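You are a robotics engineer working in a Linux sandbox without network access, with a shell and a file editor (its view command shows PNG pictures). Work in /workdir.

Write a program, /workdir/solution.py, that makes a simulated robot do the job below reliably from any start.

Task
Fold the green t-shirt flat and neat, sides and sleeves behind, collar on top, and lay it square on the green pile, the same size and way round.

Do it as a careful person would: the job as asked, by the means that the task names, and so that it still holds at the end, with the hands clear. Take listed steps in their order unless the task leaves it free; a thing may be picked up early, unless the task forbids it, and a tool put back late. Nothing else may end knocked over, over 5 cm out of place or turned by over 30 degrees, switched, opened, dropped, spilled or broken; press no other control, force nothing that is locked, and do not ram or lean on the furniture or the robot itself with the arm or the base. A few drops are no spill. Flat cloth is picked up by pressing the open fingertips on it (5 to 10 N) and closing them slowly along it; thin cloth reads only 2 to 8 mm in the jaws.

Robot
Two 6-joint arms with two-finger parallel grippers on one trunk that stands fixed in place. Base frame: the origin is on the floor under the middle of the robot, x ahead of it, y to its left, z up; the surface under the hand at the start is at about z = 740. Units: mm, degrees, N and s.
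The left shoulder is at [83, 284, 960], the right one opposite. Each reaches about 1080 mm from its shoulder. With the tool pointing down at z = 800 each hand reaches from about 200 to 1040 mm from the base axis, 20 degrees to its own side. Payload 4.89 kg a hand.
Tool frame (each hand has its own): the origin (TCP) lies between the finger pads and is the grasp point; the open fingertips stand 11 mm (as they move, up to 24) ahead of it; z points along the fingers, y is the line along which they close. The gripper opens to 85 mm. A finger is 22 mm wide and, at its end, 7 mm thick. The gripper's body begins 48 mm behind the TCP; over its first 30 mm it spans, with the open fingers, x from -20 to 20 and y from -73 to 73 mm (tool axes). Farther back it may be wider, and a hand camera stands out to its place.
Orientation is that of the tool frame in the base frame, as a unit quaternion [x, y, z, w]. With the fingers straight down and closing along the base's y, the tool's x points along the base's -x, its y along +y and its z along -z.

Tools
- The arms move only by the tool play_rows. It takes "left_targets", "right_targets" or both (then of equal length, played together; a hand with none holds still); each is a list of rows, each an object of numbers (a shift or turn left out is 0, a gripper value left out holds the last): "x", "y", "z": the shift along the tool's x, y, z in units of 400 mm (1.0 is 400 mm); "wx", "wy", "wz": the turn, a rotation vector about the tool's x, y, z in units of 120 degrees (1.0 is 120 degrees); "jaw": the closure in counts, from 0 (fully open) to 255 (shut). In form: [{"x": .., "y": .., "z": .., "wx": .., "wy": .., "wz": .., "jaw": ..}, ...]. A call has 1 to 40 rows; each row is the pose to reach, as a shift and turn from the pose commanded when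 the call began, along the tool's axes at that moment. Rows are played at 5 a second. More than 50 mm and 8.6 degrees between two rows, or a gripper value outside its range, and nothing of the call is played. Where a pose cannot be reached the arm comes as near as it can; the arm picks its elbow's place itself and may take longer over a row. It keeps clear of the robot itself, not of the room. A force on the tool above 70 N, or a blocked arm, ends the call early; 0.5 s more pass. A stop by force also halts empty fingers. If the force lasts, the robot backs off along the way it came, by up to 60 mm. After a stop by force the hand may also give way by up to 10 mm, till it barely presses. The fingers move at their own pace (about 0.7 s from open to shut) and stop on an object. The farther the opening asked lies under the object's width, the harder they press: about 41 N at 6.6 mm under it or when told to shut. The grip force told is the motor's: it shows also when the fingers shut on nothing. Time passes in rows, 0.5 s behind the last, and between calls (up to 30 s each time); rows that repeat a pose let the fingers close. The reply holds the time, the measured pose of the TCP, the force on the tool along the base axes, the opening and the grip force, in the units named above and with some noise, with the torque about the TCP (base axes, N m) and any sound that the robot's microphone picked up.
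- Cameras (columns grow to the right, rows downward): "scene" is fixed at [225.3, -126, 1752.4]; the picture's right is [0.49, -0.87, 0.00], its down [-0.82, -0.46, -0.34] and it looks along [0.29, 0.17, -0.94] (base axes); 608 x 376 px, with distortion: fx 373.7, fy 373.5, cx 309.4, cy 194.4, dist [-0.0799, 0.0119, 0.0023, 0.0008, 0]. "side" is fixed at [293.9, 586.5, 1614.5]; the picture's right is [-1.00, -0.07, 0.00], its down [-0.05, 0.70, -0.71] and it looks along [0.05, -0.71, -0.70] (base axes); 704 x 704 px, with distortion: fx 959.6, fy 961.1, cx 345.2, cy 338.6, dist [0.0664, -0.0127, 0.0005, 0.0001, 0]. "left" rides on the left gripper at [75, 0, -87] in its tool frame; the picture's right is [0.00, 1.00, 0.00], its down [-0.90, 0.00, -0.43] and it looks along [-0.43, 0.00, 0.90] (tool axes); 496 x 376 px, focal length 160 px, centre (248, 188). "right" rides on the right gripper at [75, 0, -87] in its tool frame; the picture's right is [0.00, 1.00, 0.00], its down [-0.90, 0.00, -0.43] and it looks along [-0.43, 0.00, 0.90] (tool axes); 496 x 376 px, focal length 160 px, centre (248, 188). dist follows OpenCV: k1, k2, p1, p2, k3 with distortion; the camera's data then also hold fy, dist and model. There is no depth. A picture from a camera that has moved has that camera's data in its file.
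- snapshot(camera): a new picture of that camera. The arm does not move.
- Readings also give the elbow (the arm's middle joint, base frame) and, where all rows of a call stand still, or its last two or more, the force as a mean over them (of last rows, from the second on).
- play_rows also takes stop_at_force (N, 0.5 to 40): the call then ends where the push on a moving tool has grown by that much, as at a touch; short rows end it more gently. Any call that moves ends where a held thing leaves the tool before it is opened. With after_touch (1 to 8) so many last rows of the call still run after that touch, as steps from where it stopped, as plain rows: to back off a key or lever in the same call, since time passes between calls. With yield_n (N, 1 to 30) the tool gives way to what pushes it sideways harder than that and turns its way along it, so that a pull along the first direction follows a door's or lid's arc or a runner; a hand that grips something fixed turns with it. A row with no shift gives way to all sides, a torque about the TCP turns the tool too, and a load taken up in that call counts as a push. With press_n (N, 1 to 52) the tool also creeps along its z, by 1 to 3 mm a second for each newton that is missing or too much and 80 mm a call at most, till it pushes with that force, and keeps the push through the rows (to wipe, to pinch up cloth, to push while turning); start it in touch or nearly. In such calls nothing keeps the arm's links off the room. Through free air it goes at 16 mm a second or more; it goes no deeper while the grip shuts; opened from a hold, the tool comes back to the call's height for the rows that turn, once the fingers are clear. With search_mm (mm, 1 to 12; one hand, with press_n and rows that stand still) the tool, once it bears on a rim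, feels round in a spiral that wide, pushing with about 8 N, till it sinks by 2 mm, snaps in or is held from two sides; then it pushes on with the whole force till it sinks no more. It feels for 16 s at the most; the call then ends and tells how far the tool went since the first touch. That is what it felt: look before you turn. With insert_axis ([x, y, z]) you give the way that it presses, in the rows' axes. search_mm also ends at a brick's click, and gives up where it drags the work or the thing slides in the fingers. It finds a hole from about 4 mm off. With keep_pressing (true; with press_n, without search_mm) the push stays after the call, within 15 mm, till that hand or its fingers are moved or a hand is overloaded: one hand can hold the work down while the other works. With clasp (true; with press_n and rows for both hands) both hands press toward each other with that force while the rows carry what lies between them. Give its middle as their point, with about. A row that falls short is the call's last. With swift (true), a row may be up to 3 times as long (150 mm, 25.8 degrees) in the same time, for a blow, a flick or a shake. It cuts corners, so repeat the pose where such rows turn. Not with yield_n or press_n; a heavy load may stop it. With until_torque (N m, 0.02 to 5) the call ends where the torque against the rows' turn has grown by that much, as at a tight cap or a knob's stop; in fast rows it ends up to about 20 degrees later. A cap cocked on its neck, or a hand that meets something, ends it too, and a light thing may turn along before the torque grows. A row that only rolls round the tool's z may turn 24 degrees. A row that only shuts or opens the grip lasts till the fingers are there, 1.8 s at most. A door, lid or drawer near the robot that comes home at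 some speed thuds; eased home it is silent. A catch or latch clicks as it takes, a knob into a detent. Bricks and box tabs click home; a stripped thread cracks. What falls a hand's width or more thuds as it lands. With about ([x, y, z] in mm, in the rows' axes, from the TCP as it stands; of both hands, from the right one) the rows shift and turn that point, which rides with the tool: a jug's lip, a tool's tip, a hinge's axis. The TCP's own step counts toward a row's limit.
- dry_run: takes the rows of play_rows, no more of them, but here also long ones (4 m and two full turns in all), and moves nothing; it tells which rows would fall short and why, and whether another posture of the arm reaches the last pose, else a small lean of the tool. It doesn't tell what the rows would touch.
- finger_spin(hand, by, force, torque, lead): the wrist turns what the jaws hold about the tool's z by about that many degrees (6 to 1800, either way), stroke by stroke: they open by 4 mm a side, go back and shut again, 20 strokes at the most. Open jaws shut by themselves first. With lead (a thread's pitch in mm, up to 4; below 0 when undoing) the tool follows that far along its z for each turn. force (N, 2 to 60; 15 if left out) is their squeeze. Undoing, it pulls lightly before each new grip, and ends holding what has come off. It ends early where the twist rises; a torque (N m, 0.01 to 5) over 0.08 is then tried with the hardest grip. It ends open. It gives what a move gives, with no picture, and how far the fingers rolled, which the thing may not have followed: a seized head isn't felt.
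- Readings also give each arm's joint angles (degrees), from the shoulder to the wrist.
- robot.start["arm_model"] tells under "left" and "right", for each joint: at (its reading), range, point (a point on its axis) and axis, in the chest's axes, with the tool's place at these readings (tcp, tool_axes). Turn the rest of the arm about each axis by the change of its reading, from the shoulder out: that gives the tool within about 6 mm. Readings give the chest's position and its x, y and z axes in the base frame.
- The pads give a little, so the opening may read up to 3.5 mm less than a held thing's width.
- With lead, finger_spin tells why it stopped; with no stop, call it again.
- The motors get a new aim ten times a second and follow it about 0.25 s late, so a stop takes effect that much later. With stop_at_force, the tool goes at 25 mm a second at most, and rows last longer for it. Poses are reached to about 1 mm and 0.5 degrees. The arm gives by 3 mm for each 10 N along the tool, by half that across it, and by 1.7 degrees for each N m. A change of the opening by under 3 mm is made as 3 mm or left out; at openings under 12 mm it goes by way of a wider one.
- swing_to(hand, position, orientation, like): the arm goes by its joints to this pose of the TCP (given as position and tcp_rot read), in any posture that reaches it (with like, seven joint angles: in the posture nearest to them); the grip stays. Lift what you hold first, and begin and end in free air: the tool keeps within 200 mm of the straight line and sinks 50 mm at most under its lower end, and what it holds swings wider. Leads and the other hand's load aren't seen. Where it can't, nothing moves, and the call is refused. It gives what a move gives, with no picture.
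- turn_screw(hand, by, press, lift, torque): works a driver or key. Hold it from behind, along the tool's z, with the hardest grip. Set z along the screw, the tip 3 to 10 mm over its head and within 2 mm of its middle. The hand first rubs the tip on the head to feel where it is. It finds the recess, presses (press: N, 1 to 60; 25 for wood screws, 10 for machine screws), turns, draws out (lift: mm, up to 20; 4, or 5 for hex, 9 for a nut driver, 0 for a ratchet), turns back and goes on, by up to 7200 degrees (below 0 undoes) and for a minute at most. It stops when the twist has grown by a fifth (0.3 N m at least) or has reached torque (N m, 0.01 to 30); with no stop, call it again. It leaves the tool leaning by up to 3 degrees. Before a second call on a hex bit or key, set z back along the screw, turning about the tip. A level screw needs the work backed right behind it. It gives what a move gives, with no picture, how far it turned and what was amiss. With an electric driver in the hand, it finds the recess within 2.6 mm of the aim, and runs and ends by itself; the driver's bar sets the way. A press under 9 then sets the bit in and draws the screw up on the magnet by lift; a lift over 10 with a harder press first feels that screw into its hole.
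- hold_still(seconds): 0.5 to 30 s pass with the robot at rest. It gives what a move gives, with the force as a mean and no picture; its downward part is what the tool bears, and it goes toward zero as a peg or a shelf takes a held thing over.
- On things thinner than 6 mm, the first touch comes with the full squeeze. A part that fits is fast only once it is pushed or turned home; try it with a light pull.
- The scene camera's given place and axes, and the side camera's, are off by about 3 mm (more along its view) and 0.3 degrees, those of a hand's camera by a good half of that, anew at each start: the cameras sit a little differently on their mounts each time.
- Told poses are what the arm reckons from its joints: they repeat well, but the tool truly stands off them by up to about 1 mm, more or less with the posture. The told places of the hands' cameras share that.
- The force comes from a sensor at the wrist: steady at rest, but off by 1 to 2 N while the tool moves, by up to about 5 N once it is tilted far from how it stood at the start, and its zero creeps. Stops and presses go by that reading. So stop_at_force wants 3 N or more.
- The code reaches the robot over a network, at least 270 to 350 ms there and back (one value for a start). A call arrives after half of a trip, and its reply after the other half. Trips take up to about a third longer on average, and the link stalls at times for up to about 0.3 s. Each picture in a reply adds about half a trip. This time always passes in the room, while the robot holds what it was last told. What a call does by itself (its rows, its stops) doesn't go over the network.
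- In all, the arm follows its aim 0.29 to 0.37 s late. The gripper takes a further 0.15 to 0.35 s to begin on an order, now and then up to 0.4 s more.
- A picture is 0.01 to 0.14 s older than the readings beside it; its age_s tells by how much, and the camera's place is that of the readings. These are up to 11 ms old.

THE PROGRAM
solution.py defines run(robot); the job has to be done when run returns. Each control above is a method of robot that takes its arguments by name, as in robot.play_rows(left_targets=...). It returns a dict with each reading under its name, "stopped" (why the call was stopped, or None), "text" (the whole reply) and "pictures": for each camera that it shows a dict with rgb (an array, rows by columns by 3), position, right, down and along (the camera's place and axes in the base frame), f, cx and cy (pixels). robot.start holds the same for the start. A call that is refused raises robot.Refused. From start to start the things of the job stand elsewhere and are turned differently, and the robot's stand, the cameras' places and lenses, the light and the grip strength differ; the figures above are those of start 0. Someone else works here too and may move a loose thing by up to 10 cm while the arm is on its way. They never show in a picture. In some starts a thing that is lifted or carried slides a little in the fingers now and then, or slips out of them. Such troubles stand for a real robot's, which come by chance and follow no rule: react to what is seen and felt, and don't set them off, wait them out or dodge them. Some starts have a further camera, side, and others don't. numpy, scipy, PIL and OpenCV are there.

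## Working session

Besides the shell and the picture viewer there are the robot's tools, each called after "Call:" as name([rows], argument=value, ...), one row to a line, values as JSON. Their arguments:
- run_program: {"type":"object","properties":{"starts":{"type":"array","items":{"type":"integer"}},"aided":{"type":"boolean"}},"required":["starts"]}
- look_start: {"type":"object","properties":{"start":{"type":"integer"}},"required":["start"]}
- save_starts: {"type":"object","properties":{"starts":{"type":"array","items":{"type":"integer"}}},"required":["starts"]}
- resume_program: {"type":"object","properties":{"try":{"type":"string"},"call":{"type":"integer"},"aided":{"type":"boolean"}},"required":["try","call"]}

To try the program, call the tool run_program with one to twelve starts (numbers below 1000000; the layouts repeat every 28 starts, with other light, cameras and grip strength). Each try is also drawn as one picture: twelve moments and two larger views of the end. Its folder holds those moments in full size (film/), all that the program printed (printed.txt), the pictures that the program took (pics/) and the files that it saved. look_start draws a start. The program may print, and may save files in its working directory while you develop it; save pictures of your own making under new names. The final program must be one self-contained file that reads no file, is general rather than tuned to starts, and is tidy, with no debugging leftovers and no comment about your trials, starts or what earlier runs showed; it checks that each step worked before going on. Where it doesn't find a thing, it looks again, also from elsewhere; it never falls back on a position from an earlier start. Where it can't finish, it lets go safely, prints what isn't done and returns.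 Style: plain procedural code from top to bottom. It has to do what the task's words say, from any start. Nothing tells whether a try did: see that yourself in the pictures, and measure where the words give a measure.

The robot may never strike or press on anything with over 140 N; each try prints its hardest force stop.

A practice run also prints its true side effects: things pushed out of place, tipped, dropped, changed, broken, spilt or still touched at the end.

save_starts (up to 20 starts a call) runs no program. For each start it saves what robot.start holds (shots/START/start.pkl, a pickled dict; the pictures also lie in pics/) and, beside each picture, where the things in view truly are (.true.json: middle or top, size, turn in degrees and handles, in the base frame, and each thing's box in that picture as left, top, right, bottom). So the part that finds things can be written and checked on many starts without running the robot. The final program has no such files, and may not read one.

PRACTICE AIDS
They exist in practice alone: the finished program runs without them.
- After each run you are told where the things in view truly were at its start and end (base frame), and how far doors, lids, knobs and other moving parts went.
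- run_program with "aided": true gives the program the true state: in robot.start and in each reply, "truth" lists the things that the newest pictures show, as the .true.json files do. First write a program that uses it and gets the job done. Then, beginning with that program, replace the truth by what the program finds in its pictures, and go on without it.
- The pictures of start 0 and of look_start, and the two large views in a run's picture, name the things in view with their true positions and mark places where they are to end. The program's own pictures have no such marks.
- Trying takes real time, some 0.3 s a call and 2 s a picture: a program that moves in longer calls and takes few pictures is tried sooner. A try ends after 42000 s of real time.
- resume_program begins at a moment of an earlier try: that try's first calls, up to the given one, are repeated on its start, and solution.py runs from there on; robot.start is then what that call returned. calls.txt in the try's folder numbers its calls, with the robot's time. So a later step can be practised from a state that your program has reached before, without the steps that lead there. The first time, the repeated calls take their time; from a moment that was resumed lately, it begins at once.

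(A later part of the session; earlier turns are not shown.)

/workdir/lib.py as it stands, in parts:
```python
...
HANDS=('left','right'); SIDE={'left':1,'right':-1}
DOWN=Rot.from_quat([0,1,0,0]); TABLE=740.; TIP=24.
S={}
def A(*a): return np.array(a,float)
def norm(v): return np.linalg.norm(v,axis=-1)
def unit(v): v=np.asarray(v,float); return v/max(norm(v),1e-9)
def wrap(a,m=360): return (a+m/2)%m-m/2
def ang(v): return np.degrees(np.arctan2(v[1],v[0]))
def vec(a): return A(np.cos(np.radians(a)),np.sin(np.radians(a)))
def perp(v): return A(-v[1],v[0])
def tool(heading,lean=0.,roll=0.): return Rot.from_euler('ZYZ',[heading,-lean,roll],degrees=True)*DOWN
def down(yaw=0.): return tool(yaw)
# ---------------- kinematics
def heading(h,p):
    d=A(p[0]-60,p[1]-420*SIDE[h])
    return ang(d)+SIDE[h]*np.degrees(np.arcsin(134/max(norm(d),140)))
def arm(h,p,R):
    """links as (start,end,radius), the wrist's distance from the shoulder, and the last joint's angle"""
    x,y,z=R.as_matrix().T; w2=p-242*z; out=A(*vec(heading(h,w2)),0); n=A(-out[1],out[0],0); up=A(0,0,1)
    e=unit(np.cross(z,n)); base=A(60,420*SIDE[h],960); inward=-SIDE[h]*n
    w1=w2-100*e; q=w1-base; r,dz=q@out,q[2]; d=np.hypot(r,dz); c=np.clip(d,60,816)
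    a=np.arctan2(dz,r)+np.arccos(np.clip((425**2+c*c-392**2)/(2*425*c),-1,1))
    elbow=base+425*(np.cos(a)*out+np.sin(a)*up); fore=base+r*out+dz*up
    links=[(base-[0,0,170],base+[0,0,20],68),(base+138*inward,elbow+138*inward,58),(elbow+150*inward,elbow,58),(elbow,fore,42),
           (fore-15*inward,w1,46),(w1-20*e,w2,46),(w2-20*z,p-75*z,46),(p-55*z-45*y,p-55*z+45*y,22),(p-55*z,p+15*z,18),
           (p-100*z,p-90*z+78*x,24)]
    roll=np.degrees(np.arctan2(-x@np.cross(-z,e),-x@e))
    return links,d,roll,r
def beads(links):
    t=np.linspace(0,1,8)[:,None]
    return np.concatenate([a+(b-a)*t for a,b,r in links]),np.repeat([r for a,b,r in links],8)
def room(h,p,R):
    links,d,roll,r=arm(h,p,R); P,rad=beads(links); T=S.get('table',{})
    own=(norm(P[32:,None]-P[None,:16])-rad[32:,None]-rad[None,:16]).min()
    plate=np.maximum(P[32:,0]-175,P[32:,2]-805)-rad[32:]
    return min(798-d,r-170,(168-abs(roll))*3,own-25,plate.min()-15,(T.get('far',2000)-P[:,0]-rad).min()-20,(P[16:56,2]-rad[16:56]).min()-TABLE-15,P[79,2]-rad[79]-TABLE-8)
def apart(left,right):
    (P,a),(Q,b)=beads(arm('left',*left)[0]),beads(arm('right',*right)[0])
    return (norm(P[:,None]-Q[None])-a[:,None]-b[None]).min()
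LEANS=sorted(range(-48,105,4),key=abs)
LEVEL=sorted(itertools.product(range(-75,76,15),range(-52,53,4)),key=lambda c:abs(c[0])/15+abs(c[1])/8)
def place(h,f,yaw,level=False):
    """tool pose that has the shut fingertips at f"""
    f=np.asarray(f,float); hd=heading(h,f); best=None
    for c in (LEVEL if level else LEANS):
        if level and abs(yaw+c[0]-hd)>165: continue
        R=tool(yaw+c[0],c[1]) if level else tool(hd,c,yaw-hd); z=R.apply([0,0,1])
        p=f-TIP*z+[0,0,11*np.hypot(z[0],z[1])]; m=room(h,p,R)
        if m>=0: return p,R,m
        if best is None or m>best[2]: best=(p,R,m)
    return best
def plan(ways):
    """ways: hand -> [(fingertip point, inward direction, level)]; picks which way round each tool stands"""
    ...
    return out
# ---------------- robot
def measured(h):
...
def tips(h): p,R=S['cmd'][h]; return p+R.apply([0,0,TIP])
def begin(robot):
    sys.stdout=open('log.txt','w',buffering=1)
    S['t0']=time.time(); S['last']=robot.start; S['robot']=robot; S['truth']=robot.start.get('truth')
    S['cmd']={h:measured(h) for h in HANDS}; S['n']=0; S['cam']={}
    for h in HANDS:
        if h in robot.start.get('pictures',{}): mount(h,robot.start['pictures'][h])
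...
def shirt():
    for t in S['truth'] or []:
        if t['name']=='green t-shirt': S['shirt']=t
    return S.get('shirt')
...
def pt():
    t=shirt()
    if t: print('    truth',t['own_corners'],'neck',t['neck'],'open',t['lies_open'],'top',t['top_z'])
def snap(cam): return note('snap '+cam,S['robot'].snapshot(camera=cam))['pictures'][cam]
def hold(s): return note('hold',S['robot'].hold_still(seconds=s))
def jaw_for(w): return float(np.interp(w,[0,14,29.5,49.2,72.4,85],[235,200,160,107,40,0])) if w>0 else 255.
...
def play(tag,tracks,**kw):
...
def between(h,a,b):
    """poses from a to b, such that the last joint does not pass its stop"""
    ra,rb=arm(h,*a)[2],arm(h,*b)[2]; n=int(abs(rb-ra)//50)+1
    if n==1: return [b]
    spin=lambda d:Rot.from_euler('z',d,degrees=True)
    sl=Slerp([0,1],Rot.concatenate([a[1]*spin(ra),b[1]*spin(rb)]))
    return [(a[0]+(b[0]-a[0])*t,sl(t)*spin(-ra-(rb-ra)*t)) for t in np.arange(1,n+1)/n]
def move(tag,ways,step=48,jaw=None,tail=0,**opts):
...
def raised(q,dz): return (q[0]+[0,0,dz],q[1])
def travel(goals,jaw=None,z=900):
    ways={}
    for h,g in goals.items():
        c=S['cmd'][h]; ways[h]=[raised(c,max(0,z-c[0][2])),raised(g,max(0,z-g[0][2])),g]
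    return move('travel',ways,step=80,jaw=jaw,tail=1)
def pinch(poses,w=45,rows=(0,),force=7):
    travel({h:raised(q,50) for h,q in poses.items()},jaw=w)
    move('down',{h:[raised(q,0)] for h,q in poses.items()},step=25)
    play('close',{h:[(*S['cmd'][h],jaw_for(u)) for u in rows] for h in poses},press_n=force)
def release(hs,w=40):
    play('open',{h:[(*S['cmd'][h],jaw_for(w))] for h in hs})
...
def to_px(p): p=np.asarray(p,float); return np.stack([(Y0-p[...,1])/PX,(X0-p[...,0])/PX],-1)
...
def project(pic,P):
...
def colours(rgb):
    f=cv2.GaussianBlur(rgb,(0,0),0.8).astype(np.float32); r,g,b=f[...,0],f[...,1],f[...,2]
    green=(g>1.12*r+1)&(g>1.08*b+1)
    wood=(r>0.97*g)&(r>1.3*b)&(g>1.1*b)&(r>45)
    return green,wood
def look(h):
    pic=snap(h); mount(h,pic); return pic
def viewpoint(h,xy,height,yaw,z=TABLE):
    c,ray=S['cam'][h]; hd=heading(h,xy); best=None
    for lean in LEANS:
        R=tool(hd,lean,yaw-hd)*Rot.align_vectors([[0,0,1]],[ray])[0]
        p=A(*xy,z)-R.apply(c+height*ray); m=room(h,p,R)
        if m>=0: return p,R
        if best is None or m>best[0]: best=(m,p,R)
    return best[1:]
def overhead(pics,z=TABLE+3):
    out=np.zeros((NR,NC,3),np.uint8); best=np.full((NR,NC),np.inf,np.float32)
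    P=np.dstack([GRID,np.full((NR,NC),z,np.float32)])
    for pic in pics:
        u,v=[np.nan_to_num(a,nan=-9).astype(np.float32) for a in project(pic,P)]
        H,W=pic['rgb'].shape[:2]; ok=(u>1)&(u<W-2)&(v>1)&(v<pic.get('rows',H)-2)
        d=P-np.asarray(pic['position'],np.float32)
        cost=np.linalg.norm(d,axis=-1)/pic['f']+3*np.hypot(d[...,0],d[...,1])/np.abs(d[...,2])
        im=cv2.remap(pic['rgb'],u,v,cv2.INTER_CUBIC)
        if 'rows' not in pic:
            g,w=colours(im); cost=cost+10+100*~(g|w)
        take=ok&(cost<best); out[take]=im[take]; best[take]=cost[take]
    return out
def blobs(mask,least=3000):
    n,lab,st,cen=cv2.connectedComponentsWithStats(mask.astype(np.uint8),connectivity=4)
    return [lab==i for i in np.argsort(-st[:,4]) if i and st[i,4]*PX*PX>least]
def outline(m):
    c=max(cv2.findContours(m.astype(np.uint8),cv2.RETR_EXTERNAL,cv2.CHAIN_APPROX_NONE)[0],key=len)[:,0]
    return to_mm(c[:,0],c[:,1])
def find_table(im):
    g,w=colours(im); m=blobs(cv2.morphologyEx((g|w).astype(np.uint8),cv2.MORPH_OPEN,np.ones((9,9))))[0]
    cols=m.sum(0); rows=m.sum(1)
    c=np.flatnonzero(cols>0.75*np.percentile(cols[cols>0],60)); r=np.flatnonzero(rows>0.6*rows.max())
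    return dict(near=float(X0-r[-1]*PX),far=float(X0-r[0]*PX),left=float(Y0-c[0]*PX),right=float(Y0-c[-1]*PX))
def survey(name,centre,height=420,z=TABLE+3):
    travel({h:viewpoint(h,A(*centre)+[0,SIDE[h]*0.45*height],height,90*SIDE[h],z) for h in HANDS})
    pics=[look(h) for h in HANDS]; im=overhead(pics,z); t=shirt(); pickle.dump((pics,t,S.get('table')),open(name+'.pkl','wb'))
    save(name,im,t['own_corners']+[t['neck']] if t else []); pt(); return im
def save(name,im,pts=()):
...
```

```bash
cd /workdir; python3 - <<'EOF'
src=open('lib.py').read()
a=src.index('# ---------------- kinematics'); b=src.index('# ---------------- robot')
new='''# ---------------- kinematics
def heading(h,p):
    dx,dy=p[...,0]-60,p[...,1]-420*SIDE[h]
    return np.degrees(np.arctan2(dy,dx)+SIDE[h]*np.arcsin(134/np.maximum(np.hypot(dx,dy),140)))
RADII=np.repeat([68,58,58,42,46,46,46,22,18,24],6)
def arm(h,p,R):
    """for many poses: beads along the links, the room left to the arm's limits, and the last joint's angle"""
    p=np.atleast_2d(p); x,y,z=R.as_matrix().reshape(-1,3,3).transpose(2,0,1); up=A(0,0,1)
    w2=p-242*z; a=np.radians(heading(h,w2)); out=np.stack([np.cos(a),np.sin(a),0*a],-1); n=np.cross(up,out)
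    e=np.cross(z,n); e/=np.maximum(norm(e),1e-6)[:,None]; base=A(60,420*SIDE[h],960)+0*p; inward=-SIDE[h]*n
    w1=w2-100*e; r=((w1-base)*out).sum(1); dz=w1[:,2]-960; d=np.hypot(r,dz); c=np.clip(d,60,816)
    a=(np.arctan2(dz,r)+np.arccos(np.clip((425**2+c*c-392**2)/(850*c),-1,1)))[:,None]
    elbow=base+425*(np.cos(a)*out+np.sin(a)*up); fore=base+r[:,None]*out+dz[:,None]*up
    links=[(base-170*up,base+20*up),(base+138*inward,elbow+138*inward),(elbow+150*inward,elbow),(elbow,fore),(fore-15*inward,w1),
           (w1-20*e,w2),(w2-20*z,p-75*z),(p-55*z-45*y,p-55*z+45*y),(p-55*z,p+15*z),(p-100*z,p-90*z+78*x)]
    P=np.stack([s+(t-s)*k for s,t in links for k in np.linspace(0,1,6)],1)
    roll=np.degrees(np.arctan2((x*np.cross(z,e)).sum(1),-(x*e).sum(1)))
    own=(norm(P[:,24:,None]-P[:,None,:12])-RADII[24:,None]-RADII[:12]).min((1,2))
    trunk=(np.maximum(P[:,24:,0]-175,P[:,24:,2]-805)-RADII[24:]).min(1)
    wall=(S.get('table',{}).get('far',2000)-P[...,0]-RADII).min(1); low=P[...,2]-RADII-TABLE
    room=np.min([798-d,r-170,(168-abs(roll))*3,own-25,trunk-15,wall-20,low[:,12:42].min(1)-15,low[:,-1]-8,(norm(np.cross(z,n))-0.35)*200],0)
    return P,room,roll
def apart(P,Q):
    P,Q=P[...,12:,:],Q[...,12:,:]
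    d2=(P*P).sum(-1)[...,:,None]+(Q*Q).sum(-1)[...,None,:]-2*P@np.swapaxes(Q,-1,-2)
    return (np.sqrt(np.maximum(d2,0))-RADII[12:,None]-RADII[12:]).min((-1,-2))
FREE=np.array([(t,a,l) for t in (0,-30,30,-60,60) for l in (0,7,14,22,30,40,50,62,76,90) for a in (range(-180,180,45) if l else [0])],float)
LEVEL=np.array([(t,0,l) for t in range(-75,76,15) for l in range(-52,53,4)],float)
def stances(h,f,yaw,level):
    """tool poses that have the shut fingertips at f, with their costs"""
    f=np.asarray(f,float); hd=heading(h,f); turn,way,lean=(LEVEL if level else FREE).T
    yaw=hd+np.clip(yaw-hd,-165,165); way=yaw+turn if level else hd+way
    R=Rot.from_euler('ZYZ',np.c_[way,-lean,yaw+turn-way],degrees=True)*DOWN; z=R.apply([0,0,1])
    p=f-TIP*z+np.outer(11*np.hypot(z[:,0],z[:,1]),[0,0,1]); P,room,roll=arm(h,p,R)
    cost=abs(turn)/15+abs(lean)/8+np.maximum(-room,0)+100*(abs(yaw+turn-hd)>166)
    return p,R,z,P,cost,room
def place(h,f,yaw,level=False):
    p,R,z,P,cost,room=stances(h,f,yaw,level); i=np.argmin(cost)
    return p[i],R[i]
def plan(ways,fixed={}):
    """ways: hand -> [(fingertip point, closing direction, level)]; picks which way round each tool stands and how it leans"""
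    opts={}
    for h,w in ways.items():
        rel=A(*[a-heading(h,f) for f,a,l in w]); ks=sorted(range(-4,5),key=lambda k:abs(rel+180*k).max())[:2]
        if h in fixed: ks=[int(np.round((arm(h,*S['cmd'][h])[2][0]+heading(h,S['cmd'][h][0])-w[0][1])/180))]
        opts[h]=[([stances(h,f,a+180*k,l) for f,a,l in w],np.maximum(abs(rel+180*k)-160,0).sum()/10+abs(rel+180*k).mean()/100) for k in ks]
    best=None
    for combo in itertools.product(*opts.values()):
        total=sum(c[1] for c in combo); chosen=[]; last=None; info=[]
        for step in zip(*[c[0] for c in combo]):
            costs=[s[4]+(0 if last is None else 4*norm(s[2]-last[i])) for i,s in enumerate(step)]
            pick=[np.argmin(c) for c in costs]; cost=sum(c.min() for c in costs); gap=999
            if len(step)==2 and (gap:=apart(step[0][3][pick[0]],step[1][3][pick[1]]))<30:
                I,J=[np.argsort(c)[:40] for c in costs]
                G=apart(step[0][3][I,None].astype(np.float32),step[1][3][None,J].astype(np.float32))
                both=costs[0][I,None]+costs[1][J]+np.maximum(30-G,0)/2; i,j=np.unravel_index(np.argmin(both),both.shape)
                pick=[I[i],J[j]]; cost=both[i,j]; gap=G[i,j]
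            total+=cost; last=[s[2][i] for s,i in zip(step,pick)]; chosen.append([(s[0][i],s[1][i]) for s,i in zip(step,pick)])
            info.append((int(gap),[int(s[5][i]) for s,i in zip(step,pick)]))
        if best is None or total<best[0]: best=(total,chosen,info)
    out={h:[c[i] for c in best[1]] for i,h in enumerate(ways)}
    print('    plan cost %.0f gaps'%best[0],[g for g,r in best[2]],*['\\n      %s %s'%(h,[(best[2][j][1][i],int(np.degrees(np.arccos(np.clip(-q[1].apply([0,0,1])[2],-1,1)))),int(arm(h,*q)[2][0])) for j,q in enumerate(out[h])]) for i,h in enumerate(ways)])
    return out
'''
src=src[:a]+new+src[b:]
src=src.replace("ra,rb=arm(h,*a)[2],arm(h,*b)[2];","ra,rb=arm(h,*a)[2][0],arm(h,*b)[2][0];")
a=src.index('def viewpoint'); b=src.index('def overhead')
src=src[:a]+'''def viewpoint(h,xy,height,yaw,z=TABLE):
    c,ray=S['cam'][h]; hd=heading(h,A(*xy)); turn,way,lean=FREE.T
    R=Rot.from_euler('ZYZ',np.c_[hd+way,-lean,yaw+turn-hd-way],degrees=True)*DOWN*Rot.align_vectors([[0,0,1]],[ray])[0]
    p=A(*xy,z)-R.apply(c+height*ray); i=np.argmin(abs(turn)/30+lean/8+np.maximum(-arm(h,p,R)[1],0))
    return p[i],R[i]
'''+src[b:]
open('lib.py','w').write(src)
EOF
cat > solution.py <<'EOF'
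import sys; sys.path.insert(0,'/workdir')
from lib import *
Z=TABLE
def P(xy,z): return A(xy[0],xy[1],z)
def tail(pl,a=1,b=None): return {h:w[a:b] for h,w in pl.items()}
def first(pl): return {h:w[0] for h,w in pl.items()}
def corners():
    t=shirt(); return [A(*c[:2]) for c in t['own_corners']]+[A(*t['neck'][:2])]
def carry_ways(g,inw,keys,span=None,z0=Z+2):
    """keys: (middle, height, direction from the right hand to the left, share of the grip's slant, level)"""
    span=span or norm(g['left']-g['right']); line=ang(g['left']-g['right']); ways={}
    for h in HANDS:
        s=SIDE[h]; back=180 if s>0 else 0; d0=wrap(inw[h]-line-back)
        ways[h]=[(P(g[h],z0),line+back+d0,True)]+[(P(c+s*vec(a)*span/2,z),a+back+d0*m,l) for c,z,a,m,l in keys]
    return ways
def hem_ways(g,inw,H,m):
    line=ang(g['left']-g['right']); hang=465; mid=(g['left']+g['right'])/2
    s=np.sign(wrap(inw['right']-line))
    keys=[(mid,Z+200,line,.5,False),((mid+H+[0,hang+m])/2,Z+hang+50,(line+35)/2,0,False),(H+[0,hang+m],Z+hang+15,35,0,False),
          (H+[0,hang*.7+m*.8],Z+hang*.68,12,.4*s,False),(H+[0,hang*.35+m*.7],Z+hang*.35,0,.8*s,False),(H+[0,m*.5],Z+25,0,s,True),(H,Z+10,0,s,True)]
    return carry_ways(g,inw,keys)
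def fold_ways(g,inw,o,u,zend=12):
    """mirror the grips about the line through o along u"""
    n=perp(u); ways={}
    for h in HANDS:
        other=[k for k in HANDS if k!=h][0]; d=(g[h]-o)@n; foot=g[h]-d*n; to=ang(u*np.sign((g[other]-g[h])@u)); d0=wrap(inw[h]-to)
        ways[h]=[(P(g[h],Z+2),to+d0,True)]
        for a in (30,60,90,120,150,180):
            c,s=np.cos(np.radians(a)),np.sin(np.radians(a))
            ways[h].append((P(foot+n*d*c,Z+max(abs(d)*s*0.8,zend)),to+d0*c,a==180))
    return ways
def transfer_ways(g,inw,body,pile,fwd,top,end):
    """end: +1 the collar end is held, -1 the fold is held; body: direction from the grips to the hanging end"""
    line=ang(g['left']-g['right']); mid=(g['left']+g['right'])/2; a=line+wrap(ang(fwd)+90-line); L=230; d=end*fwd
    s=np.sign(wrap(inw['right']-line))*end; e=pile+d*(122-14)
    keys=[(mid+body*60,Z+130,line,.5,False),(mid+body*120,top+L+40,(3*line+a)/4,0,False),(e-d*(L+20),top+L+40,a,0,False),(e-d*(L+20),top+L,a,0,False),
          (e-d*(L*.6+15),top+L*.65,a,.5*s,False),(e-d*(L*.25+10),top+L*.3,a,s,False),(e,top+14,a,s,True)]
    return carry_ways(g,inw,keys)
def run(robot):
    begin(robot); k=int(os.getcwd().split('start')[-1]); var=k%3
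    rows=[(0,),(22,0)][k%2]
    pics=[robot.start['pictures']['scene']]
    travel({h:viewpoint(h,(600,SIDE[h]*330),620,60*SIDE[h]) for h in HANDS}); pics+=[look(h) for h in HANDS]
    im=overhead(pics); T=S['table']=find_table(im); print(T); T['far']=T['near']+705; save('a0',im)
    piles=[t for t in robot.start['truth'] if t['name'].startswith('folded')]; pile=max(piles,key=lambda t:t['centre'][2]); y0=pile['centre'][1]+200; print(pile)
    if k in (2,3):
        for w,lean in ((45,0),(0,0),(45,30)):
            R=tool(0,lean); q=(A(T['near']+300,T['left']-100,Z+45),R); travel({'left':q},jaw=w); move('touch',{'left':[raised(q,-30)]},step=3,stop_at_force=5); hold(.5)
    t=shirt(); c=A(*t['centre']); g=A(*t['own_corners'][3]); out=unit((g-c)[:2])
    xw=max(T['near']+200,520); y0=max(y0,-250); g=g[:2]-14*out; a=-90+wrap(ang(-out)+90)
    pl=plan({'left':[(P(g,Z+3),a,True),(P(g,Z+300),a,False),(A(xw,y0+60,1400),-90,False),(A(xw,y0+420,1055),-90,False)]})
    travel({'right':place('right',A(500,-450,1050),0)})
    pinch(first(pl),rows=rows)
    move('lift',tail(pl,1,3),step=70,tail=2); pt()
    move('lay',{'left':pl['left'][3:],'right':[viewpoint('right',(xw,y0+40),300,-60)]},step=48,tail=1)
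    im=overhead([look('right')]); pt()
    green=colours(im)[0]&(GRID[...,1]>y0-60)&(GRID[...,0]<T['far'])
    o=outline(binary_fill_holes(blobs(green)[0])); e=o[np.argmin(o[:,1]-0.3*o[:,0])]
    near=o[norm(o-e)<45]; out=unit(e-near.mean(0)); t=shirt(); save('a1',im,t['own_corners']+[t['neck'],e])
    ym=y0+290; z=1190; g=e-14*out
    pr=plan({'right':[(P(g,Z+3),ang(-out),True),(A(xw,ym-235,z),90,False)]})
    move('down',{'right':[raised(pr['right'][0],60),pr['right'][0]]},jaw=45,step=60)
    play('close',{'right':[(*S['cmd']['right'],jaw_for(u)) for u in rows]},press_n=7)
    yaws={h:heading(h,S['cmd'][h][0])+arm(h,*S['cmd'][h])[2][0] for h in HANDS}; yaws={h:90+180*np.round((yaws[h]-90)/180) for h in HANDS}
    move('lift2',{h:[place(h,A(xw,ym+SIDE[h]*235,z),yaws[h])] for h in HANDS},step=60); pt()
    move('stretch',{h:[(S['cmd'][h][0]+[0,SIDE[h]*70,0],S['cmd'][h][1])] for h in HANDS},step=10,stop_at_force=3); pt()
    span=norm(tips('left')-tips('right'))-12; print('span',span)
    if T['near']<420: xs=[T['near']+590,T['near']+570,max(T['near']+130,370)]
    else: xs=[T['near']+20,T['near']+40,min(T['near']+470,960)]
    move('lay2',{h:[place(h,A(x,ym+SIDE[h]*span/2,zz),yaws[h]) for x,zz in zip(xs,(1180,1130,765))] for h in HANDS},step=48)
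    release(HANDS)
    survey('a2',(T['near']+330,ym))
    C=corners(); i=0 if C[0][1]>C[1][1] else 1; hem={'left':C[i],'right':C[1-i]}
    e=unit(hem['left']-hem['right']); n=perp(e)*np.sign(perp(e)@(A(*shirt()['centre'][:2])-hem['left']))
    inw={h:unit(n-SIDE[h]*e) for h in HANDS}; g={h:hem[h]+inw[h]*[20,20,26][var] for h in HANDS}
    xc=max(T['near']+240,min(T['near']+300,700),555); yh=max(pile['centre'][1]+200,-180,420-np.sqrt(1030**2-(xc+100)**2)); H=A(xc,yh)
    pl=plan(hem_ways(g,{h:ang(inw[h]) for h in HANDS},H,min(100,T['left']-20-yh-465)))
    pinch(first(pl),rows=rows)
    move('hemlift',tail(pl,1,4),step=60,tail=1); pt()
    move('hemlay',tail(pl,4),step=40); release(HANDS)
    cen=(xc,yh+230); survey('a3',cen,350)
    if shirt()['lies_open']<0.8: return
    C=corners(); hm=(C[0]+C[1])/2; u=unit(C[4]-hm); n=perp(u); neck=C[4]; print('dims',[np.round([(c-hm)@n,(c-hm)@u]) for c in C])
    for j,s in enumerate((-1,1)):
        C=corners(); i=0 if (C[0]-C[1])@n*s>0 else 1
        ih=unit(u-s*n); isl=unit(-s*n-0.1*u); g={'right':C[i]+20*ih,'left':C[3-i]+20*isl}
        if g['left'][0]<T['near']+14: g['left']+=isl*(T['near']+14-g['left'][0])
        inw={'right':ang(ih),'left':ang(isl)}
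        if k%4==3: inw={'right':ang(u),'left':ang(-u)}
        pl=plan(fold_ways(g,inw,hm+s*n*105,u)); pinch(first(pl),rows=rows)
        move('fold',tail(pl),step=35); release(HANDS); survey('a%d'%(4+j),cen,350)
    im=overhead([look('left'),look('right')]); o=outline(binary_fill_holes([b for b in blobs(colours(im)[0]) if b[tuple(to_px(hm+u*150).astype(int)[::-1])]][0]))
    L=np.percentile((o-hm)@u,97); print('length',L)
    if var<2:
        g={h:hm+u*14-SIDE[h]*n*88 for h in HANDS}; inw={h:ang(u+SIDE[h]*n) for h in HANDS}
        pl=plan(fold_ways(g,inw,hm+u*(L/2-4),n,25)); fold=hm+u*(L/2-6); collar=hm+u*L
    else:
        g={h:hm+u*(L-18)-SIDE[h]*n*88 for h in HANDS}; inw={h:ang(-u+SIDE[h]*n) for h in HANDS}
        pl=plan(fold_ways(g,inw,hm+u*(L/2-4),n,25)); fold=hm+u*(L/2-2); collar=hm-u*8
    pinch(first(pl),rows=rows)
    move('fold3',tail(pl),step=35); release(HANDS); im=survey('a6',(fold+collar)/2,280,Z+12)
    o=outline(binary_fill_holes([b for b in blobs(colours(im)[0]) if b[tuple(to_px((fold+collar)/2).astype(int)[::-1])]][0]))
    end=-1 if var==1 else 1; body=unit(fold-collar)*end; lo=np.percentile(o@body,4); w0,w1=np.percentile(o@n,[4,96]); print('packet',np.percentile(o@body,96)-lo,w1-w0)
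    g={h:body*(lo+18)+n*((w0+w1)/2-SIDE[h]*((w1-w0)/2-18)) for h in HANDS}; inw={h:ang(body+SIDE[h]*n) for h in HANDS}
    pc=A(*pile['centre'][:2]); fwd=vec(pile['yaw']+90)
    pl=plan(transfer_ways(g,inw,body,pc,fwd,781,end)); pinch(first(pl),w=55,rows=rows,force=9)
    move('carry',tail(pl,1,4),step=45,tail=2); pt(); snap('scene')
    move('put',tail(pl,4),step=30); release(HANDS); survey('a7',pc,260,790)
EOF
cat > t3.py <<'EOF'
import solution as s, lib, time
from lib import *
for near,px,py,left in ((190,450,-365,650),(240,500,-120,792),(340,650,-555,496),(588,900,-247,748),(536,850,-309,600)):
    T=S['table']=dict(near=near,far=near+705,left=left); print(T)
    ym=max(py+200,-250)+290
    far=near<420; x=near+500 if far else near+80
    g={'left':A(x,ym+160),'right':A(x,ym-160)}; inw={'left':-135 if far else -45,'right':135 if far else 45}
    xc=max(T['near']+240,min(T['near']+300,700),555); yh=max(py+200,-180,420-np.sqrt(1030**2-(xc+100)**2)); H=A(xc,yh); print(H)
    t=time.time(); plan(s.hem_ways(g,inw,H,min(100,T['left']-20-yh-465))); print(time.time()-t)
    u=A(0,1); n=perp(u); hm=H-14*u
    for sg in (-1,):
        g={'right':H+sg*n*160,'left':hm+u*400+sg*n*(255 if sg<0 else min(255,xc-near-14))}
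        plan(s.fold_ways(g,{'right':ang(u-sg*n),'left':ang(-sg*n)},hm+sg*n*105,u))
    g={h:hm+u*14-SIDE[h]*n*88 for h in HANDS}; inw={h:ang(u+SIDE[h]*n) for h in HANDS}
    t=time.time(); plan(s.fold_ways(g,inw,hm+u*232,n,25)); print(time.time()-t)
    g={h:hm+u*455-SIDE[h]*n*88 for h in HANDS}; inw={h:ang(-u+SIDE[h]*n) for h in HANDS}
    plan(s.transfer_ways(g,inw,-u,A(px,py),A(1,0),781,1))
print(arm('left',A(608.7,376.8,1084.7),DOWN)[1:], arm('right',A(563.4,-228.8,1058.4),DOWN)[1:])
EOF
python3 t3.py; python3 - <<'EOF'
import pickle
s=pickle.load(open('/workdir/shots/0/start.pkl','rb')); print(s.keys())
import json; print(open('/workdir/shots/0/pics/'+[f for f in __import__('os').listdir('/workdir/shots/0/pics') if 'scene' in f and 'true' in f][0]).read()[:1800])
EOF
```

```text
{'near': 190, 'far': 895, 'left': 650}
[ 555. -165.]
    plan cost 9 gaps [200, 180, 177, 54, 74, 110, 132, 136] 
      left [(40, 0, 45), (121, 0, 67), (31, 0, 51), (61, 0, 16), (117, 0, -4), (111, 0, -18), (59, 0, -14), (28, 0, -12)] 
      right [(40, 0, 114), (121, 0, 91), (3, 13, 22), (25, 21, -18), (97, 0, -20), (130, 0, -6), (63, 0, 19), (48, 0, 26)]
0.20762228965759277
    plan cost 6 gaps [271, 277, 260, 238, 260, 280, 279] 
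      left [(19, 0, 4), (39, 0, 17), (86, 0, 50), (129, 0, 96), (78, 0, 141), (9, 0, 165), (9, 0, 165)] 
      right [(40, 0, 124), (60, 0, 118), (76, 0, 101), (82, 0, 78), (76, 0, 55), (60, 0, 38), (50, 0, 32)]
    plan cost 14 gaps [31, 39, 30, 46, 31, 31, 31] 
      left [(40, 0, -9), (91, 0, -4), (127, 0, 6), (130, 0, 20), (130, 0, 34), (125, 6, 43), (63, 7, 43)] 
      right [(40, 4, 30), (125, 6, 22), (130, 6, -5), (130, 13, -36), (130, 13, -66), (125, 6, -88), (63, 11, -99)]
0.684100866317749
    plan cost 15 gaps [34, 38, 31, 45, 45, 39, 63, 63] 
      left [(40, 4, 44), (129, 7, 26), (129, 6, 29), (54, 0, 149), (54, 0, 149), (91, 0, 121), (72, 0, 93), (45, 0, 90)] 
      right [(39, 16, -100), (118, 14, -74), (126, 0, -18), (8, 14, 129), (8, 14, 129), (49, 0, 140), (31, 0, 157), (40, 0, 154)]
{'near': 240, 'far': 945, 'left': 792}
[555.  80.]
    plan cost 45 gaps [221, 192, 106, 34, 71, 57, 112, 116] 
      left [(40, 0, 24), (121, 0, 47), (11, 6, 30), (61, 14, -6), (129, 0, -26), (130, 0, -38), (63, 0, -31), (48, 0, -28)] 
      right [(4, 11, 73), (11, 13, 77), (26, 50, 13), (14, 90, -27), (11, 29, -28), (72, 0, -19), (63, 0, -1), (48, 0, 1)]
0.32944464683532715
    plan cost 1 gaps [266, 266, 260, 238, 260, 277, 271] 
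      left [(40, 0, -13), (89, 0, -2), (130, 0, 29), (130, 0, 72), (130, 0, 115), (66, 0, 145), (33, 0, 156)] 
      right [(40, 0, 107), (60, 0, 100), (76, 0, 83), (82, 0, 60), (76, 0, 36), (60, 0, 19), (50, 0, 12)]
    plan cost 25 gaps [33, 38, 29, 30, 37, 30, 31] 
      left [(40, 0, -26), (125, 0, -22), (130, 0, -13), (129, 7, -1), (130, 6, 10), (125, 0, 19), (63, 0, 22)] 
      right [(40, 11, 6), (124, 13, -1), (126, 13, -26), (70, 7, -52), (2, 14, -80), (1, 21, -97), (0, 27, -163)]
0.5119383335113525
    plan cost 19 gaps [40, 31, 60, 39, 39, 39, 63, 63] 
      left [(40, 0, 22), (130, 0, 5), (130, 0, 7), (107, 0, 132), (107, 0, 132), (130, 0, 103), (129, 0, 76), (93, 0, 73)] 
      right [(9, 36, -149), (19, 21, -79), (46, 21, -31), (38, 6, 80), (38, 6, 80), (130, 0, 101), (126, 0, 125), (93, 0, 127)]
{'near': 340, 'far': 1045, 'left': 496}
[ 640. -180.]
    plan cost 17 gaps [200, 180, 188, 41, 72, 97, 120, 112] 
      left [(40, 0, 51), (56, 0, 73), (8, 13, 57), (0, 0, 19), (60, 0, -3), (52, 0, -18), (1, 4, -17), (7, 11, -14)] 
      right [(40, 0, 123), (32, 0, 100), (29, 21, 33), (2, 22, -13), (69, 0, -14), (130, 0, 0), (63, 0, 25), (48, 0, 31)]
0.18643426895141602
    plan cost 3 gaps [273, 277, 295, 294, 295, 277, 271] 
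      left [(8, 0, -165), (16, 0, -162), (103, 0, -129), (130, 0, -83), (130, 0, -37), (98, 0, -3), (50, 0, 8)] 
      right [(40, 0, 126), (60, 0, 120), (76, 0, 104), (82, 0, 81), (76, 0, 58), (60, 0, 41), (50, 0, 35)]
    plan cost 16 gaps [44, 35, 53, 35, 32, 31, 31] 
      left [(8, 0, -11), (18, 0, -7), (53, 0, 4), (104, 0, 19), (130, 0, 34), (125, 6, 43), (63, 7, 45)] 
      right [(40, 7, 35), (125, 6, 26), (126, 13, 3), (126, 13, -28), (130, 14, -61), (103, 6, -83), (58, 11, -93)]
0.6351311206817627
    plan cost 107 gaps [37, 31, 34, 93, 93, 108, 128, 127] 
      left [(40, 0, 47), (130, 6, 29), (106, 0, 31), (23, 39, 145), (34, 39, 145), (4, 40, 118), (-2, 62, 92), (-53, 52, 168)] 
      right [(37, 19, -96), (114, 7, -65), (122, 7, -13), (108, 0, 131), (108, 0, 131), (60, 0, 147), (9, 0, 165), (14, 0, 163)]
{'near': 588, 'far': 1293, 'left': 748}
[828.         -26.89596105]
    plan cost 81 gaps [200, 180, 195, 83, 55, 42, 75, 82] 
      left [(40, 0, 123), (130, 0, 101), (-1, 13, 44), (17, 39, 13), (12, 21, -13), (31, 21, -31), (4, 27, -30), (8, 36, -26)] 
      right [(40, 0, 15), (77, 0, 37), (11, 39, 23), (-21, 76, -11), (35, 39, -13), (41, 6, 0), (63, 0, 19), (48, 0, 22)]
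0.32140350341796875
    plan cost 35 gaps [249, 284, 274, 252, 268, 278, 276] 
      left [(7, 31, -4), (21, 29, 7), (9, 14, 40), (15, 0, 85), (92, 0, 129), (17, 0, 162), (8, 0, 165)] 
      right [(3, 35, 150), (25, 29, 113), (16, 21, 96), (9, 13, 73), (3, 6, 50), (23, 6, 33), (16, 4, 28)]
    plan cost 43 gaps [35, 50, 35, 48, 43, 94, 79] 
      left [(8, 16, -26), (24, 21, -23), (46, 21, -12), (0, 13, 1), (18, 0, 21), (39, 0, 32), (49, 0, 36)] 
      right [(40, 11, 26), (123, 6, 18), (64, 6, -3), (17, 14, -31), (2, 29, -59), (4, 39, -81), (0, 52, -167)]
0.43285679817199707
    plan cost 102 gaps [79, 85, 73, 58, 46, 84, 104, 90] 
      left [(40, 0, 36), (29, 0, 17), (0, 7, 18), (30, 21, 121), (8, 14, 121), (27, 29, 95), (0, 39, 71), (-34, 51, -4)] 
      right [(-6, 52, -167), (21, 39, -63), (9, 29, -14), (108, 0, 94), (127, 0, 94), (70, 0, 116), (8, 0, 138), (6, 19, 135)]
{'near': 536, 'far': 1241, 'left': 600}
[ 776. -109.]
    plan cost 39 gaps [200, 180, 204, 120, 85, 87, 85, 90] 
      left [(40, 0, 129), (130, 0, 106), (3, 6, 46), (2, 29, 14), (4, 13, -11), (10, 13, -27), (5, 23, -24), (7, 31, -21)] 
      right [(40, 0, 17), (130, 0, 39), (0, 21, 25), (8, 50, -10), (12, 14, -11), (99, 0, 1), (63, 0, 23), (48, 0, 27)]
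0.22288751602172852
    plan cost 15 gaps [218, 270, 293, 294, 295, 277, 271] 
      left [(4, 20, -164), (3, 13, -165), (20, 6, -134), (56, 0, -89), (129, 0, -44), (98, 0, -11), (50, 0, 0)] 
      right [(6, 16, 120), (1, 6, 116), (0, 0, 100), (25, 0, 78), (51, 0, 55), (60, 0, 38), (50, 0, 32)]
    plan cost 28 gaps [34, 47, 34, 42, 45, 49, 49] 
      left [(13, 16, -20), (2, 13, -17), (30, 14, -5), (23, 13, 7), (10, 14, 23), (62, 6, 36), (63, 0, 42)] 
      right [(40, 7, 31), (125, 6, 23), (129, 6, 0), (82, 6, -29), (15, 6, -58), (8, 13, -79), (0, 19, -28)]
0.5556344985961914
    plan cost 75 gaps [33, 30, 43, 75, 75, 103, 108, 121] 
      left [(40, 0, 41), (48, 6, 21), (7, 0, 25), (6, 21, 123), (21, 21, 123), (2, 29, 98), (4, 40, 75), (-28, 51, -1)] 
      right [(0, 31, -112), (7, 13, -59), (11, 13, -9), (130, 0, 99), (130, 0, 99), (122, 0, 121), (61, 0, 142), (3, 0, 142)]
(array([130.]), array([-9.58915528])) (array([130.]), array([-6.38846154]))
dict_keys(['stopped', 'text', 'time', 'left_position', 'left_tcp_rot', 'left_ft_force', 'left_ft_torque', 'left_opening', 'left_gripper_force', 'left_joint angles', 'left_elbow', 'right_position', 'right_tcp_rot', 'right_ft_force', 'right_ft_torque', 'right_opening', 'right_gripper_force', 'right_joint angles', 'right_elbow', 'chest position', 'chest axes', 'pictures', 'arm_model'])
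{"time_s": 0.0, "things": [{"name": "green t-shirt", "centre": [404.0, 13.0, 766.0], "corners": [[524.0, 14.0, 743.0], [434.0, 160.0, 748.0], [276.0, 17.0, 745.0], [373.0, -117.0, 770.0]], "top_z": 820.0, "own_corners": [[345.0, 7.0, 746.0], [384.0, 44.0, 742.0], [404.0, -22.0, 741.0], [445.0, 153.0, 747.0]], "lies_open": 0.2, "neck": [454.0, 38.0, 742.0], "box": [255, 206, 339, 286]}, {"name": "folded green t-shirt", "centre": [486.0, -365.0, 771.0], "size": [215.0, 244.0, 21.0], "yaw": -114.0, "tilt": 0, "foot_top_z": [761.0, 781.0], "box": [387, 234, 495, 341]}, {"name": "folded green t-shirt", "centre": [481.0, -367.0, 750.0], "size": [215.0, 244.0, 21.0], "yaw": -117.0, "tilt": 0, "foot_top_z": [738.0, 762.0], "box": [386, 279, 489, 343]}]}
```

```bash
cd /workdir; sed -i 's/to+d0\*c,a==180))/to+d0*c,False))/; s/(H+\[0,m\*.5\],Z+25,0,s,True),(H,Z+10,0,s,True)/(H+[0,m*.5],Z+25,0,s,False),(H,Z+10,0,s,False)/; s/(e,top+14,a,s,True)/(e,top+14,a,s,False)/' solution.py; sed -i 's/def release(hs,w=40)/def release(hs,w=30)/; s/cost=abs(turn)\/15+abs(lean)\/8/cost=abs(turn)\/12+abs(lean)\/8/' lib.py; python3 t3.py | grep -A2 cost | tail -30
cat > mock.py <<'EOF'
"""Kinematic stand-in for the robot: catches programming errors before a slow run."""
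import pickle, sys, os, json, numpy as np, importlib
from scipy.spatial.transform import Rotation as Rot
class Robot:
    class Refused(Exception): pass
    def __init__(s,k):
        s.start=pickle.load(open(f'/workdir/shots/{k}/start.pkl','rb'))
        f=[f for f in os.listdir(f'/workdir/shots/{k}/pics') if 'scene' in f and 'true' in f][0]
        s.truth=json.load(open(f'/workdir/shots/{k}/pics/'+f))['things']; s.start['truth']=s.truth
        s.pose={h:(np.array(s.start[h+'_position']),Rot.from_quat(s.start[h+'_tcp_rot'])) for h in ('left','right')}; s.t=0
        s.cam={}
        for h in s.pose:
            pic=s.start['pictures'][h]; p,R=s.pose[h]
            s.cam[h]={k:R.inv().apply(np.array(pic[k])-(p if k=='position' else 0)) for k in ('position','right','down','along')}
    def reply(s):
        r=dict(stopped=None,text='',time=round(s.t,1),pictures={})
        for h,(p,R) in s.pose.items():
            r[h+'_position']=np.round(p,1).tolist(); r[h+'_tcp_rot']=R.as_quat().tolist(); r[h+'_ft_force']=[0,0,0]; r[h+'_opening']=3.0; r[h+'_ft_torque']=[0,0,0]
        return r
    def play_rows(s,left_targets=None,right_targets=None,swift=False,**kw):
        if left_targets and right_targets: assert len(left_targets)==len(right_targets)
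        for h,t in (('left',left_targets),('right',right_targets)):
            if not t: continue
            assert 1<=len(t)<=40; p0,R0=s.pose[h]; p,R=p0,R0; n=len(t)
            for q in t:
                p1=p0+R0.apply(np.array([q.get(k,0) for k in 'xyz'])*400); R1=R0*Rot.from_rotvec(np.radians(np.array([q.get('w'+k,0) for k in 'xyz'])*120))
                m=3 if swift else 1
                assert np.linalg.norm(p1-p)<=50*m and np.degrees((R.inv()*R1).magnitude())<=8.6*m,(np.linalg.norm(p1-p),np.degrees((R.inv()*R1).magnitude()))
                assert 0<=q.get('jaw',0)<=255
                p,R=p1,R1
            s.pose[h]=(p,R)
        s.t+=n*.2+.8; return s.reply()
    def hold_still(s,seconds): s.t+=seconds; return s.reply()
    def snapshot(s,camera):
        pic=dict(s.start['pictures'][camera])
        if camera in s.pose:
            import lib, cv2
            p,R=s.pose[camera]
            for k,v in s.cam[camera].items(): pic[k]=(R.apply(v)+(p if k=='position' else 0)).tolist()
            H,W=pic['rgb'].shape[:2]; v,u=np.mgrid[0:H,0:W]
            d=np.array(pic['along'])+((u-pic['cx'])/pic['f'])[...,None]*np.array(pic['right'])+((v-pic['cy'])/pic['f'])[...,None]*np.array(pic['down'])
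            P=np.array(pic['position'])+d*((743-pic['position'][2])/np.minimum(d[...,2],-1e-3))[...,None]
            a,b=lib.project(s.start['pictures']['scene'],P.astype(np.float32))
            pic['rgb']=cv2.remap(s.start['pictures']['scene']['rgb'],np.nan_to_num(a,nan=-9).astype(np.float32),np.nan_to_num(b,nan=-9).astype(np.float32),cv2.INTER_LINEAR)
        return dict(stopped=None,text='',pictures={camera:pic},truth=s.truth)
if __name__=='__main__':
    k=int(sys.argv[1]); sys.path.insert(0,'/workdir'); os.makedirs(f'/tmp/m_start{k}',exist_ok=True); os.chdir(f'/tmp/m_start{k}')
    import solution; solution.run(Robot(k))
EOF
sed -e "s/if shirt()\['lies_open'\]<0.8: return/S['shirt']['own_corners']=[[xc-175,yh,741],[xc+175,yh,741],[xc+275,yh+400,741],[xc-275,yh+400,741]]; S['shirt']['neck']=[xc,yh+470,741]/; s/\[b for b in blobs(colours(im)\[0\]) if b\[tuple(to_px(hm+u\*150).astype(int)\[::-1\])\]\]/blobs(colours(im)[0])/; s/\[b for b in blobs(colours(im)\[0\]) if b\[tuple(to_px((fold+collar)\/2).astype(int)\[::-1\])\]\]/blobs(colours(im)[0])/" solution.py > /tmp/sol_m.py; cat > /tmp/runm.py <<'EOF'
import sys,os; sys.path[:0]=['/tmp','/workdir']; import mock, sol_m
k=int(sys.argv[1]); os.makedirs(f'/tmp/m_start{k}',exist_ok=True); os.chdir(f'/tmp/m_start{k}'); sol_m.run(mock.Robot(k))
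EOF
for k in 0 1 2; do python3 /tmp/runm.py $k 2>&1 | tail -5; tail -1 /tmp/m_start$k/log.txt | cut -c1-150; grep '^#' /tmp/m_start$k/log.txt | tail -1 | cut -c1-100; done
```

```text
--
    plan cost 83 gaps [200, 180, 195, 83, 55, 42, 40, 31] 
      left [(40, 0, 123), (130, 0, 101), (-1, 13, 44), (17, 39, 13), (12, 21, -13), (31, 21, -31), (17, 29, -29), (21, 39, -26)] 
      right [(40, 0, 15), (77, 0, 37), (11, 39, 23), (-21, 76, -11), (35, 39, -13), (41, 6, 0), (63, 6, 19), (48, 6, 22)]
--
    plan cost 36 gaps [249, 284, 274, 252, 268, 278, 274] 
      left [(7, 31, -4), (21, 29, 7), (9, 14, 40), (15, 0, 85), (92, 0, 129), (17, 0, 162), (9, 0, 165)] 
      right [(3, 35, 150), (25, 29, 113), (16, 21, 96), (9, 13, 73), (3, 6, 50), (23, 6, 33), (30, 6, 27)]
    plan cost 41 gaps [35, 50, 35, 48, 43, 94, 104] 
      left [(8, 16, -26), (24, 21, -23), (46, 21, -12), (0, 13, 1), (18, 0, 21), (39, 0, 32), (49, 0, 36)] 
      right [(40, 11, 26), (123, 6, 18), (64, 6, -3), (17, 14, -31), (2, 29, -59), (4, 39, -81), (-3, 49, -88)]
--
    plan cost 96 gaps [79, 85, 73, 58, 46, 84, 104, 115] 
      left [(40, 0, 36), (29, 0, 17), (0, 7, 18), (30, 21, 121), (8, 14, 121), (27, 29, 95), (0, 39, 71), (-31, 62, 69)] 
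      right [(-6, 52, -167), (21, 39, -63), (9, 29, -14), (108, 0, 94), (127, 0, 94), (70, 0, 116), (8, 0, 138), (13, 13, 137)]
--
    plan cost 39 gaps [200, 180, 204, 120, 85, 87, 52, 47] 
      left [(40, 0, 129), (130, 0, 106), (3, 6, 46), (2, 29, 14), (4, 13, -11), (10, 13, -27), (0, 21, -24), (2, 29, -21)] 
      right [(40, 0, 17), (130, 0, 39), (0, 21, 25), (8, 50, -10), (12, 14, -11), (99, 0, 1), (63, 0, 23), (48, 0, 27)]
--
    plan cost 15 gaps [218, 270, 293, 294, 295, 277, 271] 
      left [(4, 20, -164), (3, 13, -165), (20, 6, -134), (56, 0, -89), (129, 0, -44), (98, 0, -11), (50, 0, 0)] 
      right [(6, 16, 120), (1, 6, 116), (0, 0, 100), (25, 0, 78), (51, 0, 55), (60, 0, 38), (50, 0, 32)]
    plan cost 24 gaps [34, 47, 34, 42, 45, 49, 48] 
      left [(13, 16, -20), (2, 13, -17), (30, 14, -5), (23, 13, 7), (10, 14, 23), (62, 6, 36), (63, 0, 42)] 
      right [(40, 7, 31), (125, 6, 23), (129, 6, 0), (82, 6, -29), (15, 6, -58), (8, 13, -79), (23, 21, -87)]
--
    plan cost 68 gaps [33, 30, 43, 75, 75, 103, 108, 126] 
      left [(40, 0, 41), (48, 6, 21), (7, 0, 25), (6, 21, 123), (21, 21, 123), (2, 29, 98), (4, 40, 75), (-23, 61, 73)] 
      right [(0, 31, -112), (7, 13, -59), (11, 13, -9), (130, 0, 99), (130, 0, 99), (122, 0, 121), (61, 0, 142), (3, 0, 142)]
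    truth [[380, -165.0, 741], [730, -165.0, 741], [830, 235.0, 741], [280, 235.0, 741]] neck [555, 305.0, 741] open 0.2 top 820.0
#62 [4s] travel t=130.8 l [486.9, -176.1, 960.5] F[0, 0, 0] o3.0 r [484.9, -554.4, 959.7] F[0, 0, 0]
    truth [[473.0, -157.0, 741], [823.0, -157.0, 741], [923.0, 243.0, 741], [373.0, 243.0, 741]] neck [648.0, 313.0, 741] open 0.2 top 820.0
#62 [5s] travel t=134.0 l [427.6, -168.0, 960.4] F[0, 0, 0] o3.0 r [428.9, -545.7, 959.9] F[0, 0, 0]
    truth [[417.0, -65.0, 741], [767.0, -65.0, 741], [867.0, 335.0, 741], [317.0, 335.0, 741]] neck [592.0, 405.0, 741] open 0.2 top 820.0
#71 [4s] travel t=146.5 l [616.0, -76.4, 960.2] F[0, 0, 0] o3.0 r [615.3, -453.6, 959.8] F[0, 0, 0] 
```

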